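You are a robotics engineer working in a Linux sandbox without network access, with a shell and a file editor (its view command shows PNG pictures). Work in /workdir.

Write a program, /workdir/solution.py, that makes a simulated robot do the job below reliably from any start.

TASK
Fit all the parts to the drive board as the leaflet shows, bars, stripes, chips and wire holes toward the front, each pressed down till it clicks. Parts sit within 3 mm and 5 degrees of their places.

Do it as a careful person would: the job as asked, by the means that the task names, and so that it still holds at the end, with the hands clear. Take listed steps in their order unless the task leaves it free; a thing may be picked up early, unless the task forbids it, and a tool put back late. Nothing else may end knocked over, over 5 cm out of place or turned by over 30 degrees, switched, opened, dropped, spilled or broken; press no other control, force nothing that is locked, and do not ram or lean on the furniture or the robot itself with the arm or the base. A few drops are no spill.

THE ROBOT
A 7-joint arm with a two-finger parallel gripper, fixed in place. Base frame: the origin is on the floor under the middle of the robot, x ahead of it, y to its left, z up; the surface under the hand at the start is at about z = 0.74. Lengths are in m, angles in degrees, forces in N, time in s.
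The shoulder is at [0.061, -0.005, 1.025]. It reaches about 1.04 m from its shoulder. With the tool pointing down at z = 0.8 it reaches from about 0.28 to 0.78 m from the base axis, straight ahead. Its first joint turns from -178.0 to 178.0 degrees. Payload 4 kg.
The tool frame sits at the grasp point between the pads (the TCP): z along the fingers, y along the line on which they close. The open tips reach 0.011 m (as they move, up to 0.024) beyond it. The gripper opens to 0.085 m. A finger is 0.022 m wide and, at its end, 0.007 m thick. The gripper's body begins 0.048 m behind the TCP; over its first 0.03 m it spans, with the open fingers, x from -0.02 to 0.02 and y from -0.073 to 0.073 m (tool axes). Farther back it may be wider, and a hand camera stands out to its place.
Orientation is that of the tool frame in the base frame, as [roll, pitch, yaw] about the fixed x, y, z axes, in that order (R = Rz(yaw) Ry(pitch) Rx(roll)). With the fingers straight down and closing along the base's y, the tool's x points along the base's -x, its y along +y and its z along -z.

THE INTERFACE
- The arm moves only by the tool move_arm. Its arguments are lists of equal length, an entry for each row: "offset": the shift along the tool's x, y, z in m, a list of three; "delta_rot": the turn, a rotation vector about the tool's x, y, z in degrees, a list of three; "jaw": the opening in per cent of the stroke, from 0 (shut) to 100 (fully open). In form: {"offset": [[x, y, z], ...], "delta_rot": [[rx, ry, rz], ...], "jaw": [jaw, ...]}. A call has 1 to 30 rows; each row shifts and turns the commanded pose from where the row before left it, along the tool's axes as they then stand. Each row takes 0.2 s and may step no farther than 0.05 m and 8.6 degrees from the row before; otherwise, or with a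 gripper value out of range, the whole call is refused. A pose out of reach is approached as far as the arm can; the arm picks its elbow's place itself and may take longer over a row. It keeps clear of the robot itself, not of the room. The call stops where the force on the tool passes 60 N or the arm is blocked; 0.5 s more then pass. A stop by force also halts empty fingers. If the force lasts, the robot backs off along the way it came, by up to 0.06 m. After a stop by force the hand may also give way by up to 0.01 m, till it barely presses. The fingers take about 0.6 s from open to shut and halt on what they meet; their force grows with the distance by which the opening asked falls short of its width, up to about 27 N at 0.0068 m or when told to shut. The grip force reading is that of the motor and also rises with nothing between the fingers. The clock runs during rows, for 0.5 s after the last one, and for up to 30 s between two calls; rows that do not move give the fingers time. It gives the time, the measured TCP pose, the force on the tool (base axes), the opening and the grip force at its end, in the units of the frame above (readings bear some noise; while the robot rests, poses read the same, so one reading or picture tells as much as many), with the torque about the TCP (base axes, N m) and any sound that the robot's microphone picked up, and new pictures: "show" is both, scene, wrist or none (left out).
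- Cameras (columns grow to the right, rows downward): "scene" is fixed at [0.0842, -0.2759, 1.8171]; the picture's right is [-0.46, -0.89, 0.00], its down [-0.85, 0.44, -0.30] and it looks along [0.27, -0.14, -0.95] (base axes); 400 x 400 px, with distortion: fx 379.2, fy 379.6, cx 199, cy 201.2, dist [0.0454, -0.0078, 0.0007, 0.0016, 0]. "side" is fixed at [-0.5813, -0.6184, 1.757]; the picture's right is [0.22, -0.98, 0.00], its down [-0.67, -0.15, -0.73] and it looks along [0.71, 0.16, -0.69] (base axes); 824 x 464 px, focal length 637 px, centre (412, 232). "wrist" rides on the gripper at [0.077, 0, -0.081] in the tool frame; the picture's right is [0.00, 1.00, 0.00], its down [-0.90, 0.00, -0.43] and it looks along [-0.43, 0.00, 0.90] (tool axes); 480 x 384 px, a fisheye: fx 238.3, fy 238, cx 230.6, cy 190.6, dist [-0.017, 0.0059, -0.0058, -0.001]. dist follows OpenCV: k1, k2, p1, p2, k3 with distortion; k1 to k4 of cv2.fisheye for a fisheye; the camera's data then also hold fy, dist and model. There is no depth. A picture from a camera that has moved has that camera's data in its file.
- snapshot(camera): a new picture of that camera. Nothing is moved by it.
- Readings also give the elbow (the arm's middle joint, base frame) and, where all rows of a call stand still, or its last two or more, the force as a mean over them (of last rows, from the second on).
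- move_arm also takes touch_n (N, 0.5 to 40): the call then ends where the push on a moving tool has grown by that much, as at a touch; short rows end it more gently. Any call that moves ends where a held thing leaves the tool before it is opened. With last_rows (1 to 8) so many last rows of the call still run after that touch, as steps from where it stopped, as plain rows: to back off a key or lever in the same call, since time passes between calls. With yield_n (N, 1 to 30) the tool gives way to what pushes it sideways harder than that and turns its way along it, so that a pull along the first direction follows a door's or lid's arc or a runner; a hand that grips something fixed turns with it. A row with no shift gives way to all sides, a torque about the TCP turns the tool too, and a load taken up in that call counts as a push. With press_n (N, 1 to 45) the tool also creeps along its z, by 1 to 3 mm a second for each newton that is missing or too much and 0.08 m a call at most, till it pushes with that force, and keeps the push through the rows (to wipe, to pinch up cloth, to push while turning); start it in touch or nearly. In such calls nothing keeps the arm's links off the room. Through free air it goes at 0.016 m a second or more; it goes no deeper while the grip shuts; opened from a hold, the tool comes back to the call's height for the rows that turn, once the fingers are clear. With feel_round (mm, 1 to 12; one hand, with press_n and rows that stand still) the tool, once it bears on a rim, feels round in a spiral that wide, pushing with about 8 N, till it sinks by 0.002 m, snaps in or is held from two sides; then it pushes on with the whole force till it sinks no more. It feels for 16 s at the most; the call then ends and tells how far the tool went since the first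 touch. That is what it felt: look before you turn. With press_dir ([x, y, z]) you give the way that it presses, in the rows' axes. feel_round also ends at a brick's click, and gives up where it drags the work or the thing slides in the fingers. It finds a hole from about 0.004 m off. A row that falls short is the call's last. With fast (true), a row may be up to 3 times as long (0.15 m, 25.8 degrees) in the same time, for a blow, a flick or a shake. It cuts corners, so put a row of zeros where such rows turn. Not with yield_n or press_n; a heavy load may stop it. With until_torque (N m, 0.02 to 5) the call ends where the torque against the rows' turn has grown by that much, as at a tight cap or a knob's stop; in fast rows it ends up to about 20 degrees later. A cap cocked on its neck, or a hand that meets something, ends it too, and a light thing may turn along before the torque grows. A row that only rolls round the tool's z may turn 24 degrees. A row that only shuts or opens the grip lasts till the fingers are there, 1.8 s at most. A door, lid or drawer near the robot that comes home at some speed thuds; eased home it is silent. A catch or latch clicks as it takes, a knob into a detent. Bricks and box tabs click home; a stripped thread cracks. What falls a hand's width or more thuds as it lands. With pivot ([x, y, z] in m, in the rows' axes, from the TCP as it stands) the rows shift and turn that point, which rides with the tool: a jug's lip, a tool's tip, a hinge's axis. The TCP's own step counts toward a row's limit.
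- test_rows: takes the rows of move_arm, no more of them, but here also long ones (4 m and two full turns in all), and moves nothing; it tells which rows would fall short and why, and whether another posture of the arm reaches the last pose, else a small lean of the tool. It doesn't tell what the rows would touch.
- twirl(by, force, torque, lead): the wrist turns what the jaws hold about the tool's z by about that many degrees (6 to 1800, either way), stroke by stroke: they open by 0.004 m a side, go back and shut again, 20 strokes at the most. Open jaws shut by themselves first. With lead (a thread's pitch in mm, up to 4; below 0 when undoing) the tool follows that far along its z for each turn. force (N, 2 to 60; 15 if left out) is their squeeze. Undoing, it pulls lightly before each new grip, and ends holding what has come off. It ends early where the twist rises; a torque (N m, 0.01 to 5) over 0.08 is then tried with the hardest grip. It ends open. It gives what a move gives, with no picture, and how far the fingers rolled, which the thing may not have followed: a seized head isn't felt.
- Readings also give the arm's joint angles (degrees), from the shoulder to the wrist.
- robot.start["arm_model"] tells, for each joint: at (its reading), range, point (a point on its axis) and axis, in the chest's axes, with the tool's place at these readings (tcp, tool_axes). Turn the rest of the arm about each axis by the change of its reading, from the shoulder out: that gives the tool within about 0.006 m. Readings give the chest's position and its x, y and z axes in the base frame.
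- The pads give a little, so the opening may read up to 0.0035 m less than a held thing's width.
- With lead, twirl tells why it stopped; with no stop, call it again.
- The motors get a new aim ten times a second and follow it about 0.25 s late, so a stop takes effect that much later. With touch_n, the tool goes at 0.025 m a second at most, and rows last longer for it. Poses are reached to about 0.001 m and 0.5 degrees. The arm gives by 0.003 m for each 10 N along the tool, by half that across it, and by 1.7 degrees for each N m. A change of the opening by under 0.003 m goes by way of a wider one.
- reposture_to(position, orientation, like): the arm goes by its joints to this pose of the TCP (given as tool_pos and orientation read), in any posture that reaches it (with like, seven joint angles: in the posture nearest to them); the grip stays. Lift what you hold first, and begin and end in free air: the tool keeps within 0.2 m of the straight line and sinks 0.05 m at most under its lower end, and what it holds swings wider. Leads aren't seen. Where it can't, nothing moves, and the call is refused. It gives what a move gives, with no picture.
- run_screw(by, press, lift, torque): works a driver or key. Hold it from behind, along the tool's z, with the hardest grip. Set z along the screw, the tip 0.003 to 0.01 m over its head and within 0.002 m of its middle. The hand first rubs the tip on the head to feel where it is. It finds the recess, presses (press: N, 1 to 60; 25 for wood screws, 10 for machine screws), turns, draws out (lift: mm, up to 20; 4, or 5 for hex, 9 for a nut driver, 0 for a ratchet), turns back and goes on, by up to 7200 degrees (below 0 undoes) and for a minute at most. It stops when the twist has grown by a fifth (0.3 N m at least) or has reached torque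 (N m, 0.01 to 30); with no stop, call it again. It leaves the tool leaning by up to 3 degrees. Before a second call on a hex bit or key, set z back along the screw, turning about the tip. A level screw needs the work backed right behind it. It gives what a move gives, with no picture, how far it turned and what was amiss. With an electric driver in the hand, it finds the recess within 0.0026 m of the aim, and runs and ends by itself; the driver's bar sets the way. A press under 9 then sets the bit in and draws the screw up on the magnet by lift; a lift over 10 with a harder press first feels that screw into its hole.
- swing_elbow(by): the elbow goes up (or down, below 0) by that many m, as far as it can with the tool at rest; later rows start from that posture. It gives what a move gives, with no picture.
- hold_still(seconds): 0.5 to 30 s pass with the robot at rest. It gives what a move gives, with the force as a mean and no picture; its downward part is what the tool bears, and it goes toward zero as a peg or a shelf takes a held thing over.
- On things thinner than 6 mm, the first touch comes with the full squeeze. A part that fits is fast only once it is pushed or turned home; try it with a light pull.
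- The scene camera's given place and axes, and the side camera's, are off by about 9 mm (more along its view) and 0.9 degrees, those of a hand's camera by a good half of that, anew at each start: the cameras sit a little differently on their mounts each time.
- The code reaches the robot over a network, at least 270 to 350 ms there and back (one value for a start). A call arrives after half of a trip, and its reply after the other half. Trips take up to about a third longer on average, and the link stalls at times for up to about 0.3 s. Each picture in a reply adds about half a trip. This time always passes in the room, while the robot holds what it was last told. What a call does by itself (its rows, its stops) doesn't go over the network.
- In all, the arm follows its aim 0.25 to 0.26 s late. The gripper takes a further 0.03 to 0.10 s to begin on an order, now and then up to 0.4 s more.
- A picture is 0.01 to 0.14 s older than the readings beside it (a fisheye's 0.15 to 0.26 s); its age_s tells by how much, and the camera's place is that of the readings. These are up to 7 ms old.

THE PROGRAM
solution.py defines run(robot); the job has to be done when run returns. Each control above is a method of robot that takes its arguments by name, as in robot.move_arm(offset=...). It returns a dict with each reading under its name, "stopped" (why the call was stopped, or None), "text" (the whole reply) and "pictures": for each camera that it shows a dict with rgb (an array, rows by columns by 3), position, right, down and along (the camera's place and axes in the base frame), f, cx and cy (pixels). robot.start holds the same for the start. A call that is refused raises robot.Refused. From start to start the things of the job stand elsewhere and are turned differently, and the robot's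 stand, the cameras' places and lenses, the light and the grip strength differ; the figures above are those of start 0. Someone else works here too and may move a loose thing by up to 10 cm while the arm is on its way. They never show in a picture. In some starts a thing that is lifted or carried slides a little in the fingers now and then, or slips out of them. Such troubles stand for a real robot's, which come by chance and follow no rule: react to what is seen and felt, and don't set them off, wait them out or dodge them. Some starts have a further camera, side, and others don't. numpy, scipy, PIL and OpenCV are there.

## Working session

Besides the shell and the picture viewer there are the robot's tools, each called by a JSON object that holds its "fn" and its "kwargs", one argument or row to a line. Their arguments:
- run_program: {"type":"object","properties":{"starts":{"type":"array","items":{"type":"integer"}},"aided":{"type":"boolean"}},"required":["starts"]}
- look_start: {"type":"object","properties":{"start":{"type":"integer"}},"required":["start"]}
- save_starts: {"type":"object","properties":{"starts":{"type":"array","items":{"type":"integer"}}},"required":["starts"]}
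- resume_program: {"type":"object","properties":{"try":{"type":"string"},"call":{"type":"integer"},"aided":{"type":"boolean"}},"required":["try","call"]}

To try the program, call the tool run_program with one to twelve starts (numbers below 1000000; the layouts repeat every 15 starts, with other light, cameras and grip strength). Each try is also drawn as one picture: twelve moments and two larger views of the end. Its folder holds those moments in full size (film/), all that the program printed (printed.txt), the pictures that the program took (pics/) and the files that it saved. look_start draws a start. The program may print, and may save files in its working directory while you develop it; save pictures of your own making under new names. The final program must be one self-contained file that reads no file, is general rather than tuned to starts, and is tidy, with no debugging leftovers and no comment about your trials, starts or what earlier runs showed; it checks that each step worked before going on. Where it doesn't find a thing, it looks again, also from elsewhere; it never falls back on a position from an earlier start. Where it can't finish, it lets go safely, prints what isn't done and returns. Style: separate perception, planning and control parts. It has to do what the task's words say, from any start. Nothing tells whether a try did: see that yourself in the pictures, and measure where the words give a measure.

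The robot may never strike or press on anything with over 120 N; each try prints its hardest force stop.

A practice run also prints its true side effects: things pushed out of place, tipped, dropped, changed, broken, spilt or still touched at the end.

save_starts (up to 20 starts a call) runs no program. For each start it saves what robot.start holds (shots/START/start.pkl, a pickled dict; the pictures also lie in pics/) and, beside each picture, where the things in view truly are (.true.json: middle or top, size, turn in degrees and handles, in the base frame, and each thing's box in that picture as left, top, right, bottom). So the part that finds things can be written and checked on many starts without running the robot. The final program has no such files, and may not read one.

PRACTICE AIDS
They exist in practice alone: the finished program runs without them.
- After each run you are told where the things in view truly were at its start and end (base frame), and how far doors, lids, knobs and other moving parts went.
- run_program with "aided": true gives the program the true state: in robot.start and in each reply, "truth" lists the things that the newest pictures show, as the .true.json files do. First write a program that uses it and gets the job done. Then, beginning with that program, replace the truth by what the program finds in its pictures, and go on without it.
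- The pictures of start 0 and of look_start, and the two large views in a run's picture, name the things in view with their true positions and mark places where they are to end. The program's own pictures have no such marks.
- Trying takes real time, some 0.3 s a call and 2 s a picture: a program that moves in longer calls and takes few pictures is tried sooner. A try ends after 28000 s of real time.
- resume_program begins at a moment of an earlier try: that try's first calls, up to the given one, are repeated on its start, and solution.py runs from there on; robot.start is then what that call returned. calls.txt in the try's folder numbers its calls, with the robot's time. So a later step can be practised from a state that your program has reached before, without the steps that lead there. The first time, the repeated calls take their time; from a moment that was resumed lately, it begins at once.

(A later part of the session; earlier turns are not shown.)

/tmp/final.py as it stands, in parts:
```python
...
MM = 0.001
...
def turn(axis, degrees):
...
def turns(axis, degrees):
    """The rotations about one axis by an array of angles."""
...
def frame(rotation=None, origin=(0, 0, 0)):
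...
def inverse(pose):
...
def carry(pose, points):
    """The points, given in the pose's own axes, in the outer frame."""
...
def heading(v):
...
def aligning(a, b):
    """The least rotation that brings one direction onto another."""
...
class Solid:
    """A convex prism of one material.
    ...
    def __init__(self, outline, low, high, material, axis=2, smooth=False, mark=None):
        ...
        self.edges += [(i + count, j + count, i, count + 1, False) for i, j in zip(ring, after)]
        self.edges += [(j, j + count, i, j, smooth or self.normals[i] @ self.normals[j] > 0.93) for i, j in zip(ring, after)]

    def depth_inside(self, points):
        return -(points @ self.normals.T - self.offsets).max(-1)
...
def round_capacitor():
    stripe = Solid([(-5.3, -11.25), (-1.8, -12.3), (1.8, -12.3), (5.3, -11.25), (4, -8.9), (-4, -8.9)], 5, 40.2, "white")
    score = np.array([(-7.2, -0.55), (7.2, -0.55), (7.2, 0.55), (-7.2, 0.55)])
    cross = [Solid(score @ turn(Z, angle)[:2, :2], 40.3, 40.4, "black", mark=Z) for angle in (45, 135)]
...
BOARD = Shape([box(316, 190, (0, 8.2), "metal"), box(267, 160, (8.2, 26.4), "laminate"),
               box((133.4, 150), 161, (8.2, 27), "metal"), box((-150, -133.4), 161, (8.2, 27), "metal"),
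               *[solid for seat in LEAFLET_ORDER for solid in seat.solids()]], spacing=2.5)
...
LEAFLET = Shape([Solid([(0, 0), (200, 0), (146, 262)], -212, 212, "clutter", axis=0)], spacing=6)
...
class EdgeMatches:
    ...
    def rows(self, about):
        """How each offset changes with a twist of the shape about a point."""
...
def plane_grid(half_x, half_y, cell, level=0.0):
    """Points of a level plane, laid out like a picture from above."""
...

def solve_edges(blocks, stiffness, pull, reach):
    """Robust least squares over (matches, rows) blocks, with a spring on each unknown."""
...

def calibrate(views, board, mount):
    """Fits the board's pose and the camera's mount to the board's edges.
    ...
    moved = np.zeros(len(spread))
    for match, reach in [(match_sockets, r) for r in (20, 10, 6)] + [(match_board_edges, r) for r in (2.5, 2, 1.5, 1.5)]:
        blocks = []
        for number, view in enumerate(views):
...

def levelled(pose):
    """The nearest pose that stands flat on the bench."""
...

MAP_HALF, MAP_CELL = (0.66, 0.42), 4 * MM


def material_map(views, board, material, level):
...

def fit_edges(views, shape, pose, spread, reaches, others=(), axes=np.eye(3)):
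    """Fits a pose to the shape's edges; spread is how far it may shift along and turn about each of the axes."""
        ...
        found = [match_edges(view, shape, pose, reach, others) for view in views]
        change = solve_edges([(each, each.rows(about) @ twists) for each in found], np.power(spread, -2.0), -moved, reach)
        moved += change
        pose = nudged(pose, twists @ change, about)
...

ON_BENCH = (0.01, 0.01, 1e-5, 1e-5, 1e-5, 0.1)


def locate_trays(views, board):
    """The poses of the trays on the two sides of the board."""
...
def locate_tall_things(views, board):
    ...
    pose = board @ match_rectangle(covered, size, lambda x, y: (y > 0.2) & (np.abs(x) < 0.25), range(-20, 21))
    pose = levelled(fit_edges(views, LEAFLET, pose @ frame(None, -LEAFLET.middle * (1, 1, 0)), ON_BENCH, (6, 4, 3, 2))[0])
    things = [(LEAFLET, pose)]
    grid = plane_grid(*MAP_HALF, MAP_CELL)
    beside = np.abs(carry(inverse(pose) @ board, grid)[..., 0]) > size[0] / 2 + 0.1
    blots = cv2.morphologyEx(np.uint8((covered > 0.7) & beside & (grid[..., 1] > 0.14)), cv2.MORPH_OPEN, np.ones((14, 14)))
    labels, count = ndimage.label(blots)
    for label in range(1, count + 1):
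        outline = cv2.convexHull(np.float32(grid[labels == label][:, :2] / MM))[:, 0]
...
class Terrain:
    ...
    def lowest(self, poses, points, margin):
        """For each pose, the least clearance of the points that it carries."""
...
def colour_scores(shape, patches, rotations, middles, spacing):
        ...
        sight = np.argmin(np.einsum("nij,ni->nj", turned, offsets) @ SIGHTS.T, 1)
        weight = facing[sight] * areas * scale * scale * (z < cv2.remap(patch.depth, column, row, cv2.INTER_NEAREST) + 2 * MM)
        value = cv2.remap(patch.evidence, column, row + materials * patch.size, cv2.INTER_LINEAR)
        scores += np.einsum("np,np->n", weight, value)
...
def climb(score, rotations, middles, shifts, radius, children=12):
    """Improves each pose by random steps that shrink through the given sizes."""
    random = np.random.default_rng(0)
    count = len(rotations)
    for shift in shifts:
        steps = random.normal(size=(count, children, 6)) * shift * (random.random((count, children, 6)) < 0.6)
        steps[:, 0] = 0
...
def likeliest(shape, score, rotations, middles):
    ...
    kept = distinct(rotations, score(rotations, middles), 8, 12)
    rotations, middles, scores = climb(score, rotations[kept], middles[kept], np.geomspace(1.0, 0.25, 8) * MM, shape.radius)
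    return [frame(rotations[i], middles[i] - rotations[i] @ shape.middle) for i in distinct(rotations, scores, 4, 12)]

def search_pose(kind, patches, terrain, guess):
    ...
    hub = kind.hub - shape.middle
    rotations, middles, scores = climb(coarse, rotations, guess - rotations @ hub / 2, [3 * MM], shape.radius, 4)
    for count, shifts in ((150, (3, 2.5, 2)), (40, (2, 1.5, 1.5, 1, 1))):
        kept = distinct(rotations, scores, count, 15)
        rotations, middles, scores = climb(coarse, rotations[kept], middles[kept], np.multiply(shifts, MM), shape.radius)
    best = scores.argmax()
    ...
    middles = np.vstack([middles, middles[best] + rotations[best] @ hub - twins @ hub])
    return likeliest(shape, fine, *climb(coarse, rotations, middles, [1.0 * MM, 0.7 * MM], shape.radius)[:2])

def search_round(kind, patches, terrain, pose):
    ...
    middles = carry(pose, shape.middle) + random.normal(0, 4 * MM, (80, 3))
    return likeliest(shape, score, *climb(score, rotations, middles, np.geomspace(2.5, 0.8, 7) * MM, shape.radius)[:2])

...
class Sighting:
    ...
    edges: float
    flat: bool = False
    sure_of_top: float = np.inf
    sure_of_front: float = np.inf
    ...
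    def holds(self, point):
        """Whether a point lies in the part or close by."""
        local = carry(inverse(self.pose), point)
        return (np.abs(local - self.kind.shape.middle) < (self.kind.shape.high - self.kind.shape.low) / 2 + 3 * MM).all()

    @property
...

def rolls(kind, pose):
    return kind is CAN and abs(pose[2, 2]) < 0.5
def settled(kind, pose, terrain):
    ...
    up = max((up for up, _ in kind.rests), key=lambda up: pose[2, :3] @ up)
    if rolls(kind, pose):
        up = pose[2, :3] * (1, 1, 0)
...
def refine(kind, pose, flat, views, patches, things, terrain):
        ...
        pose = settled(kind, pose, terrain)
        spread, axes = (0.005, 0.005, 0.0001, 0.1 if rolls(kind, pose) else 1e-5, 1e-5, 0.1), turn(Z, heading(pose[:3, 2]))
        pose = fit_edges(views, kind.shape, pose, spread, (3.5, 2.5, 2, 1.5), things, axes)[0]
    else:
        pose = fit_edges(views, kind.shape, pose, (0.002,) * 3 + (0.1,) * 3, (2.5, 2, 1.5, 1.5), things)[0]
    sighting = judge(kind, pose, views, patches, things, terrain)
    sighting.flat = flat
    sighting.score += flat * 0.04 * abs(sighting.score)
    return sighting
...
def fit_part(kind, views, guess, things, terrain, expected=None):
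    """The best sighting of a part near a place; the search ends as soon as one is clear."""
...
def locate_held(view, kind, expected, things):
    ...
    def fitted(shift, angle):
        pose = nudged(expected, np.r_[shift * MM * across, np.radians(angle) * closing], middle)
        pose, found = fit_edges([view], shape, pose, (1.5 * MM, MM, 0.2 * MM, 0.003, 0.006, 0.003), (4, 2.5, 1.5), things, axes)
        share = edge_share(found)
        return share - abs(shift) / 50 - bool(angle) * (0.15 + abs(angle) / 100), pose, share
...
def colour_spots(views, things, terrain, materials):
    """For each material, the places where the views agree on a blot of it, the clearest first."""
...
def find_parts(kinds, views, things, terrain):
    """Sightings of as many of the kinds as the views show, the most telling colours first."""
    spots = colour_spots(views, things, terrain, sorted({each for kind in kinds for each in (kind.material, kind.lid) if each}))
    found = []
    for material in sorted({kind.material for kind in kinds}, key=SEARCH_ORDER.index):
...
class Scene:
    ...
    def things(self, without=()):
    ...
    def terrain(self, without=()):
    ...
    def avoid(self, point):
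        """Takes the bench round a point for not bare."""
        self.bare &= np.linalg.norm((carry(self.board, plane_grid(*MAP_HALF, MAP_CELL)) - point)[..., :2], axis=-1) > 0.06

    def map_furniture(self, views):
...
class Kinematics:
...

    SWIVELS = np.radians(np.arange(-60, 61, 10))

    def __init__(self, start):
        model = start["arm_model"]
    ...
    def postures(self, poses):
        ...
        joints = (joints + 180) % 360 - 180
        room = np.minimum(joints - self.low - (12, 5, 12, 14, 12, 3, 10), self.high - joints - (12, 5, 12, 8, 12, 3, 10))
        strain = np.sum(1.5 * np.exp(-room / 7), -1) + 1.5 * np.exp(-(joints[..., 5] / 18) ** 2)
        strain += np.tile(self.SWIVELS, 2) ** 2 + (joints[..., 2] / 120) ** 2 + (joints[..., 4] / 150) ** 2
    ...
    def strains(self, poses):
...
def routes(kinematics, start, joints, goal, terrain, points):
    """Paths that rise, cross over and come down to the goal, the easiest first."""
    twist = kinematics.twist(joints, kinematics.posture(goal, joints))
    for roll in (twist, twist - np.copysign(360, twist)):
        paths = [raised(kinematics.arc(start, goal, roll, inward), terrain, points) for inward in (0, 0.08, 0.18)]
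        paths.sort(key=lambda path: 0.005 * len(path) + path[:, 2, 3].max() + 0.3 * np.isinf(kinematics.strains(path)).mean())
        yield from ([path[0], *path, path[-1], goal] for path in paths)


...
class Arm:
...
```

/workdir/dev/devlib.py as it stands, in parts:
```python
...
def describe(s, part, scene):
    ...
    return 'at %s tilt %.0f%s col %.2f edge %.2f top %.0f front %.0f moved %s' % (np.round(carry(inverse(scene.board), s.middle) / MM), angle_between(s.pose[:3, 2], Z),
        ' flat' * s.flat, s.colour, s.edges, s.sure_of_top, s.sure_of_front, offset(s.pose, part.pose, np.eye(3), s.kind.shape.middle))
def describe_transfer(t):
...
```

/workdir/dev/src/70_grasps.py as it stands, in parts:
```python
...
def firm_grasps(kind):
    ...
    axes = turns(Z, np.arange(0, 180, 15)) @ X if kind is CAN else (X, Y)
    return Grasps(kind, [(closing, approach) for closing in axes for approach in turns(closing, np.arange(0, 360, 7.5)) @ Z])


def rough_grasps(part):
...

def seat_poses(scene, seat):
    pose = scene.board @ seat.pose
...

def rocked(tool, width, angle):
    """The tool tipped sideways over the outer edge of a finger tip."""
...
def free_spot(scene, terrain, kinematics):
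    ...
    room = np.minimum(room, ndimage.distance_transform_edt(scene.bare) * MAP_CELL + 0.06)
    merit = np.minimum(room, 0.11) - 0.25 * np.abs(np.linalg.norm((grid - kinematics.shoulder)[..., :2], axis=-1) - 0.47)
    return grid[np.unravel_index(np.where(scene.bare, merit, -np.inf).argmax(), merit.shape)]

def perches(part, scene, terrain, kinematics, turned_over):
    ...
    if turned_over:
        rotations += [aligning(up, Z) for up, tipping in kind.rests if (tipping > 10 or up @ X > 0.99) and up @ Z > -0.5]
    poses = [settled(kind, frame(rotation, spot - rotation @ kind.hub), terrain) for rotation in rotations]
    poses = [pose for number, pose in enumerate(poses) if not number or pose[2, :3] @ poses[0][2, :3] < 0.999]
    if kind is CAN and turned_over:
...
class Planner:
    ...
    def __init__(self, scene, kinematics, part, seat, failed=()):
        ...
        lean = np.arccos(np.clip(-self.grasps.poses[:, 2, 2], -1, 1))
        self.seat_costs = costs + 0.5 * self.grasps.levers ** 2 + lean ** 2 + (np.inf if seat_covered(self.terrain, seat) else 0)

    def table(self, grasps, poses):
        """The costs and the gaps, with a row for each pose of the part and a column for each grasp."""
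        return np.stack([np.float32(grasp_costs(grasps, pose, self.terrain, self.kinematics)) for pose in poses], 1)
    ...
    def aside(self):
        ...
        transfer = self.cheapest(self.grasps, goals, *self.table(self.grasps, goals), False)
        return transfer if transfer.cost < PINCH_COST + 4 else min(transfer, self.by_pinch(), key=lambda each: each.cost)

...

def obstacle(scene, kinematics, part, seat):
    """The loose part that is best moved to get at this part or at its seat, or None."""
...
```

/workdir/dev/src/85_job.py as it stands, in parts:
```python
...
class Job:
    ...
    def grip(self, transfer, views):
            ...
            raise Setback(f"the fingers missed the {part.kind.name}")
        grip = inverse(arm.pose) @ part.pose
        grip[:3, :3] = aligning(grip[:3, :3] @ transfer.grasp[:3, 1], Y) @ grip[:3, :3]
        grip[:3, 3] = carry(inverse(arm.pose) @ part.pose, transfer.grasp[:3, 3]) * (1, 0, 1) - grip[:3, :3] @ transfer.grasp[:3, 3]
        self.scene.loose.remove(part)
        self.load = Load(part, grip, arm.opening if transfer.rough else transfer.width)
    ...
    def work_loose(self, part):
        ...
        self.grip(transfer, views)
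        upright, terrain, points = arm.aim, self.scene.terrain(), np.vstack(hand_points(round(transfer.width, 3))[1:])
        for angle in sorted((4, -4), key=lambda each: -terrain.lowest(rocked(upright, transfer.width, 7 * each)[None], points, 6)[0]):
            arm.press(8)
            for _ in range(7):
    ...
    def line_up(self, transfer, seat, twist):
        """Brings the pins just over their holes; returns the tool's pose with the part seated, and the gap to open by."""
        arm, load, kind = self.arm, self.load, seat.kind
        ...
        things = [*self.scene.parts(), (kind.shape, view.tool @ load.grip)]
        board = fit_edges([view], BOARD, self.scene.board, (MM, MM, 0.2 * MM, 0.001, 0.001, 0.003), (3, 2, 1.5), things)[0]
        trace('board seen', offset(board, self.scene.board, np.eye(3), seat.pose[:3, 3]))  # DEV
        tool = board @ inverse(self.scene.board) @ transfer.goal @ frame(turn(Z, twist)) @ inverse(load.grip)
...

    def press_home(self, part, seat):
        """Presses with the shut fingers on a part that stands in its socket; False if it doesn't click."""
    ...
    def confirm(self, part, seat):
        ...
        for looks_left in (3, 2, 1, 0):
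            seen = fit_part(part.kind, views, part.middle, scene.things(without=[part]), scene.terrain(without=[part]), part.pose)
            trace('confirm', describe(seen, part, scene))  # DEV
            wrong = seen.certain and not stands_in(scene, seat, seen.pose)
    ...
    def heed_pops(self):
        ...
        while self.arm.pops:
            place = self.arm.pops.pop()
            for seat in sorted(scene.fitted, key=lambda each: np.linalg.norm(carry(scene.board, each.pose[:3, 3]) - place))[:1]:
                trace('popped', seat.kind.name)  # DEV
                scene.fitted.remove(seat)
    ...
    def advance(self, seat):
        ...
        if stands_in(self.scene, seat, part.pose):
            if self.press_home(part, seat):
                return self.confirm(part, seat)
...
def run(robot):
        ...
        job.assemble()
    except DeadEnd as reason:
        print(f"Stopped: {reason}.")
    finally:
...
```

```bash
cd /workdir; cat > /tmp/e4.py <<'EOF'
import sys; sys.path.insert(0,'dev')
from ed import *
sub('10_geometry.py','''        self.edges += [(j, j + count, i, j, smooth or self.normals[i] @ self.normals[j] > 0.93) for i, j in zip(ring, after)]
''','''        self.edges += [(j, j + count, i, j, smooth or self.normals[i] @ self.normals[j] > 0.93)
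                       for i, j in zip(ring, after)]
''')
sub('20_catalogue.py','''    stripe = Solid([(-5.3, -11.25), (-1.8, -12.3), (1.8, -12.3), (5.3, -11.25), (4, -8.9), (-4, -8.9)], 5, 40.2, "white")
''','''    band = [(-5.3, -11.25), (-1.8, -12.3), (1.8, -12.3), (5.3, -11.25), (4, -8.9), (-4, -8.9)]
    stripe = Solid(band, 5, 40.2, "white")
''')
sub('35_board.py','''    for match, reach in [(match_sockets, r) for r in (20, 10, 6)] + [(match_board_edges, r) for r in (2.5, 2, 1.5, 1.5)]:
''','''    rounds = [(match_sockets, reach) for reach in (20, 10, 6)]
    rounds += [(match_board_edges, reach) for reach in (2.5, 2, 1.5, 1.5)]
    for match, reach in rounds:
''')
sub('45_furniture.py','''        change = solve_edges([(each, each.rows(about) @ twists) for each in found], np.power(spread, -2.0), -moved, reach)
''','''        blocks = [(each, each.rows(about) @ twists) for each in found]
        change = solve_edges(blocks, np.power(spread, -2.0), -moved, reach)
''')
sub('45_furniture.py','''    pose = levelled(fit_edges(views, LEAFLET, pose @ frame(None, -LEAFLET.middle * (1, 1, 0)), ON_BENCH, (6, 4, 3, 2))[0])
''','''    pose = pose @ frame(None, -LEAFLET.middle * (1, 1, 0))
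    pose = levelled(fit_edges(views, LEAFLET, pose, ON_BENCH, (6, 4, 3, 2))[0])
''')
sub('45_furniture.py','''    blots = cv2.morphologyEx(np.uint8((covered > 0.7) & beside & (grid[..., 1] > 0.14)), cv2.MORPH_OPEN, np.ones((14, 14)))
    labels, count = ndimage.label(blots)
''','''    blots = np.uint8((covered > 0.7) & beside & (grid[..., 1] > 0.14))
    labels, count = ndimage.label(cv2.morphologyEx(blots, cv2.MORPH_OPEN, np.ones((14, 14))))
''')
sub('50_parts.py','''        weight = facing[sight] * areas * scale * scale * (z < cv2.remap(patch.depth, column, row, cv2.INTER_NEAREST) + 2 * MM)
''','''        in_sight = z < cv2.remap(patch.depth, column, row, cv2.INTER_NEAREST) + 2 * MM
        weight = facing[sight] * areas * scale * scale * in_sight
''')
sub('50_parts.py','''    rotations, middles, scores = climb(score, rotations[kept], middles[kept], np.geomspace(1.0, 0.25, 8) * MM, shape.radius)
''','''    rotations, middles, scores = climb(score, rotations[kept], middles[kept], np.geomspace(1.0, 0.25, 8), shape.radius)
''')
sub('50_parts.py','''    """Improves each pose by random steps that shrink through the given sizes."""''','''    """Improves each pose by random steps that shrink through the given sizes in millimetres."""''')
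sub('50_parts.py','''    for shift in shifts:
        steps = random''','''    for shift in np.multiply(shifts, MM):
        steps = random''')
sub('50_parts.py','rotations @ hub / 2, [3 * MM], shape.radius, 4)','rotations @ hub / 2, [3], shape.radius, 4)')
sub('50_parts.py','middles[kept], np.multiply(shifts, MM), shape.radius)','middles[kept], shifts, shape.radius)')
sub('50_parts.py','middles, [1.0 * MM, 0.7 * MM], shape.radius)','middles, [1.0, 0.7], shape.radius)')
sub('50_parts.py','np.geomspace(2.5, 0.8, 7) * MM, shape.radius)','np.geomspace(2.5, 0.8, 7), shape.radius)')
sub('50_parts.py','''        local = carry(inverse(self.pose), point)
        return (np.abs(local - self.kind.shape.middle) < (self.kind.shape.high - self.kind.shape.low) / 2 + 3 * MM).all()
''','''        shape, local = self.kind.shape, carry(inverse(self.pose), point)
        return (np.abs(local - shape.middle) < (shape.high - shape.low) / 2 + 3 * MM).all()
''')
sub('50_parts.py','''        spread, axes = (0.005, 0.005, 0.0001, 0.1 if rolls(kind, pose) else 1e-5, 1e-5, 0.1), turn(Z, heading(pose[:3, 2]))
        pose = fit_edges(views, kind.shape, pose, spread, (3.5, 2.5, 2, 1.5), things, axes)[0]
''','''        spread = 0.005, 0.005, 0.0001, 0.1 if can_roll(kind, pose) else 1e-5, 1e-5, 0.1
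        pose = fit_edges(views, kind.shape, pose, spread, (3.5, 2.5, 2, 1.5), things, turn(Z, heading(pose[:3, 2])))[0]
''')
sub('50_parts.py','def rolls(kind, pose)','def can_roll(kind, pose)')
sub('50_parts.py','    if rolls(kind, pose):','    if can_roll(kind, pose):')
sub('50_parts.py','    flat: bool = False\n','')
sub('50_parts.py','    sighting.flat = flat\n','    sighting.flat = flat  # DEV\n')
sub('50_parts.py','''        pose, found = fit_edges([view], shape, pose, (1.5 * MM, MM, 0.2 * MM, 0.003, 0.006, 0.003), (4, 2.5, 1.5), things, axes)
''','''        spread = 1.5 * MM, MM, 0.2 * MM, 0.003, 0.006, 0.003
        pose, found = fit_edges([view], shape, pose, spread, (4, 2.5, 1.5), things, axes)
''')
sub('50_parts.py','''    spots = colour_spots(views, things, terrain, sorted({each for kind in kinds for each in (kind.material, kind.lid) if each}))
''','''    colours = sorted({each for kind in kinds for each in (kind.material, kind.lid) if each})
    spots = colour_spots(views, things, terrain, colours)
''')
sub('55_scene.py','''        self.bare &= np.linalg.norm((carry(self.board, plane_grid(*MAP_HALF, MAP_CELL)) - point)[..., :2], axis=-1) > 0.06
''','''        grid = carry(self.board, plane_grid(*MAP_HALF, MAP_CELL))
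        self.bare &= np.linalg.norm((grid - point)[..., :2], axis=-1) > 0.06
''')
sub('60_kinematics.py','''        room = np.minimum(joints - self.low - (12, 5, 12, 14, 12, 3, 10), self.high - joints - (12, 5, 12, 8, 12, 3, 10))
''','''        room = np.minimum(joints - self.low - self.MARGINS[0], self.high - joints - self.MARGINS[1])
''')
sub('60_kinematics.py','''    SWIVELS = np.radians(np.arange(-60, 61, 10))
''','''    SWIVELS = np.radians(np.arange(-60, 61, 10))
    MARGINS = (12, 5, 12, 14, 12, 3, 10), (12, 5, 12, 8, 12, 3, 10)  # kept from the joints' low and high ends
''')
sub('70_grasps.py','''    return Grasps(kind, [(closing, approach) for closing in axes for approach in turns(closing, np.arange(0, 360, 7.5)) @ Z])
''','''    return Grasps(kind, [(closing, approach) for closing in axes
                         for approach in turns(closing, np.arange(0, 360, 7.5)) @ Z])
''')
sub('70_grasps.py','''    merit = np.minimum(room, 0.11) - 0.25 * np.abs(np.linalg.norm((grid - kinematics.shoulder)[..., :2], axis=-1) - 0.47)
''','''    reach = np.linalg.norm((grid - kinematics.shoulder)[..., :2], axis=-1)
    merit = np.minimum(room, 0.11) - 0.25 * np.abs(reach - 0.47)
''')
sub('70_grasps.py','''        rotations += [aligning(up, Z) for up, tipping in kind.rests if (tipping > 10 or up @ X > 0.99) and up @ Z > -0.5]
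''','''        rotations += [aligning(up, Z) for up, tipping in kind.rests
                      if (tipping > 10 or up @ X > 0.99) and up @ Z > -0.5]
''')
sub('70_grasps.py','''        self.seat_costs = costs + 0.5 * self.grasps.levers ** 2 + lean ** 2 + (np.inf if seat_covered(self.terrain, seat) else 0)
''','''        self.seat_costs = costs + 0.5 * self.grasps.levers ** 2 + lean ** 2
        if seat_covered(self.terrain, seat):
            self.seat_costs[:] = np.inf
''')
cut('70_grasps.py','        return transfer if transfer.cost < PINCH_COST + 4','def obstacle','''        return transfer if transfer.cost < PINCH_COST + 4 else cheaper(transfer, self.by_pinch())

    def best(self):
        """The best transfer; its cost is infinite if there is none."""
        transfer = self.direct()
        if transfer.cost > REGRASP_COST + 3:
            transfer = cheaper(transfer, self.by_perch())
            if transfer.cost > self.onward.min() + PINCH_COST + 2:
                transfer = cheaper(transfer, self.by_pinch())
        return transfer


''')
sub('70_grasps.py','''def seat_poses(scene, seat):''','''def cheaper(first, second):
    return second if second.cost < first.cost else first


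def seat_poses(scene, seat):''')
sub('75_routes.py','''    twist = kinematics.twist(joints, kinematics.posture(goal, joints))
''','''    def effort(path):
        return 0.005 * len(path) + path[:, 2, 3].max() + 0.3 * np.isinf(kinematics.strains(path)).mean()

    twist = kinematics.twist(joints, kinematics.posture(goal, joints))
''')
sub('75_routes.py','''        paths.sort(key=lambda path: 0.005 * len(path) + path[:, 2, 3].max() + 0.3 * np.isinf(kinematics.strains(path)).mean())
        yield from ([path[0], *path, path[-1], goal] for path in paths)
''','''        yield from ([path[0], *path, path[-1], goal] for path in sorted(paths, key=effort))
''')
sub('85_job.py','''        grip = inverse(arm.pose) @ part.pose
        grip[:3, :3] = aligning(grip[:3, :3] @ transfer.grasp[:3, 1], Y) @ grip[:3, :3]
        grip[:3, 3] = carry(inverse(arm.pose) @ part.pose, transfer.grasp[:3, 3]) * (1, 0, 1) - grip[:3, :3] @ transfer.grasp[:3, 3]
''','''        grip = squeezed(inverse(arm.pose) @ part.pose, transfer.grasp)
''')
sub('70_grasps.py','''def rocked(tool, width, angle):''','''def squeezed(grip, grasp):
    """A part's pose in the tool's frame once the closing fingers have squared and centred it."""
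    rotation = aligning(grip[:3, :3] @ grasp[:3, 1], Y) @ grip[:3, :3]
    return frame(rotation, carry(grip, grasp[:3, 3]) * (1, 0, 1) - rotation @ grasp[:3, 3])


def rocking_steps(terrain, tool, width):
    """The angles by which to rock the tool to the one side and the other, the roomier side first."""
    points = np.vstack(hand_points(round(width, 3))[1:])
    return sorted((4, -4), key=lambda angle: -terrain.lowest(rocked(tool, width, 7 * angle)[None], points, 6)[0])


def rocked(tool, width, angle):''')
sub('85_job.py','''        upright, terrain, points = arm.aim, self.scene.terrain(), np.vstack(hand_points(round(transfer.width, 3))[1:])
        for angle in sorted((4, -4), key=lambda each: -terrain.lowest(rocked(upright, transfer.width, 7 * each)[None], points, 6)[0]):
''','''        upright = arm.aim
        for angle in rocking_steps(self.scene.terrain(), upright, transfer.width):
''')
sub('85_job.py','''"""Brings the pins just over their holes; returns the tool's pose with the part seated, and the gap to open by."""''','''"""Brings the pins just over their holes; returns the tool's pose at the seat, and the gap to open by."""''')
sub('85_job.py','''        board = fit_edges([view], BOARD, self.scene.board, (MM, MM, 0.2 * MM, 0.001, 0.001, 0.003), (3, 2, 1.5), things)[0]
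''','''        board = board_as_seen(view, self.scene.board, things)
''')
sub('45_furniture.py','''ON_BENCH = (0.01''','''def board_as_seen(view, board, things):
    """Where the board seems to be in one view, which also takes up the small errors of that view."""
    return fit_edges([view], BOARD, board, (MM, MM, 0.2 * MM, 0.001, 0.001, 0.003), (3, 2, 1.5), things)[0]


ON_BENCH = (0.01''')
sub('85_job.py','''            seen = fit_part(part.kind, views, part.middle, scene.things(without=[part]), scene.terrain(without=[part]), part.pose)
''','''            things, terrain = scene.things(without=[part]), scene.terrain(without=[part])
            seen = fit_part(part.kind, views, part.middle, things, terrain, part.pose)
''')
sub('85_job.py','''            place = self.arm.pops.pop()
            for seat in sorted(scene.fitted, key=lambda each: np.linalg.norm(carry(scene.board, each.pose[:3, 3]) - place))[:1]:
''','''            place = carry(inverse(scene.board), self.arm.pops.pop())
            if scene.fitted:
                seat = min(scene.fitted, key=lambda each: np.linalg.norm(each.pose[:3, 3] - place))
''')
sub('85_job.py','def press_home(self, part, seat):','def press_home(self, seat):')
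sub('85_job.py','self.press_home(part, seat)','self.press_home(seat)')
sub('85_job.py','''    except DeadEnd as reason:
        print(f"Stopped: {reason}.")''','''    except (DeadEnd, Setback, robot.Refused) as reason:
        print(f"Stopped: {reason}.")''')
# move fit_edges and board_as_seen next to the other edge fits
f='/workdir/dev/src/45_furniture.py'; s=open(f).read()
i=s.index('def fit_edges'); j=s.index('ON_BENCH = ')
block=s[i:j]; open(f,'w').write(s[:i]+s[j:])
fe=block[:block.index('def board_as_seen')]; bs=block[block.index('def board_as_seen'):]
f='/workdir/dev/src/35_board.py'; s=open(f).read()
i=s.index('def solve_edges'); j=s.index('def calibrate'); shared=s[i:j]; s=s[:i]+s[j:]
s=s.replace('def levelled(pose):',bs+'def levelled(pose):'); open(f,'w').write(s)
f='/workdir/dev/src/30_views.py'; s=open(f).read(); open(f,'w').write(s+'\n\n'+(shared+fe).rstrip('\n')+'\n')
sub('45_furniture.py','''ON_BENCH = (0.01, 0.01, 1e-5, 1e-5, 1e-5, 0.1)


''','')
sub('45_furniture.py','''MAP_HALF, MAP_CELL = (0.66, 0.42), 4 * MM
''','''MAP_HALF, MAP_CELL = (0.66, 0.42), 4 * MM
ON_BENCH = (0.01, 0.01, 1e-5, 1e-5, 1e-5, 0.1)  # the spread of a pose that stays flat on the bench
''')
s=open('/workdir/dev/devlib.py').read().replace("' flat' * s.flat","' flat' * getattr(s, 'flat', 0)"); open('/workdir/dev/devlib.py','w').write(s)
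EOF
python3 /tmp/e4.py && python3 dev/final.py /tmp/final.py; grep -n "climb(" dev/src/*.py | cut -c1-160
```

```text
unused top []
2679 lines; long: []
['    error = min((inverse(goal) @ pose for goal in seat_poses(scene, seat)), key=lambda each: -np.trace(each))']
dev/src/50_parts.py:114:def climb(score, rotations, middles, shifts, radius, children=12):
dev/src/50_parts.py:160:    rotations, middles, scores = climb(score, rotations[kept], middles[kept], np.geomspace(1.0, 0.25, 8), shape.radius)
dev/src/50_parts.py:170:    rotations, middles, scores = climb(coarse, rotations, guess - rotations @ hub / 2, [3], shape.radius, 4)
dev/src/50_parts.py:173:        rotations, middles, scores = climb(coarse, rotations[kept], middles[kept], shifts, shape.radius)
dev/src/50_parts.py:178:    return likeliest(shape, fine, *climb(coarse, rotations, middles, [1.0, 0.7], shape.radius)[:2])
dev/src/50_parts.py:187:    return likeliest(shape, score, *climb(score, rotations, middles, np.geomspace(2.5, 0.8, 7), shape.radius)[:2])
```

```bash
cd /workdir; export OMP_NUM_THREADS=1; sh dev/build.sh; (cd dev; python3 p1.py > /tmp/p1_after.txt 2>&1); diff <(sed -E 's/ [0-9]+s / /' /tmp/p1_before.txt | sort) <(sed -E 's/ [0-9]+s / /' /tmp/p1_after.txt | sort) | cut -c1-170 | head; rm -rf /tmp/src_roundC; cp -r dev/src /tmp/src_roundC; sh dev/mk.sh dev/x4.py; python3 -c "import ast;ast.parse(open('solution.py').read())"; df -h /workdir | tail -1; du -sh runs
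```

```text
27c27
< [('film c', 19076), ('red fu', 16484), ('blue f', 16484), ('orange', 16484), ('3-way ', 16296), ('2-way ', 14948), ('4-way ', 16764), ('relay', 19480), ('red ca', 9184)
---
> [('film c', 19076), ('red fu', 16484), ('blue f', 16484), ('orange', 16484), ('3-way ', 16296), ('2-way ', 14948), ('4-way ', 16764), ('relay', 19480), ('red ca', 9184)
/dev/vda        252G  7.3G   74G   9% /
5.5G	runs
```

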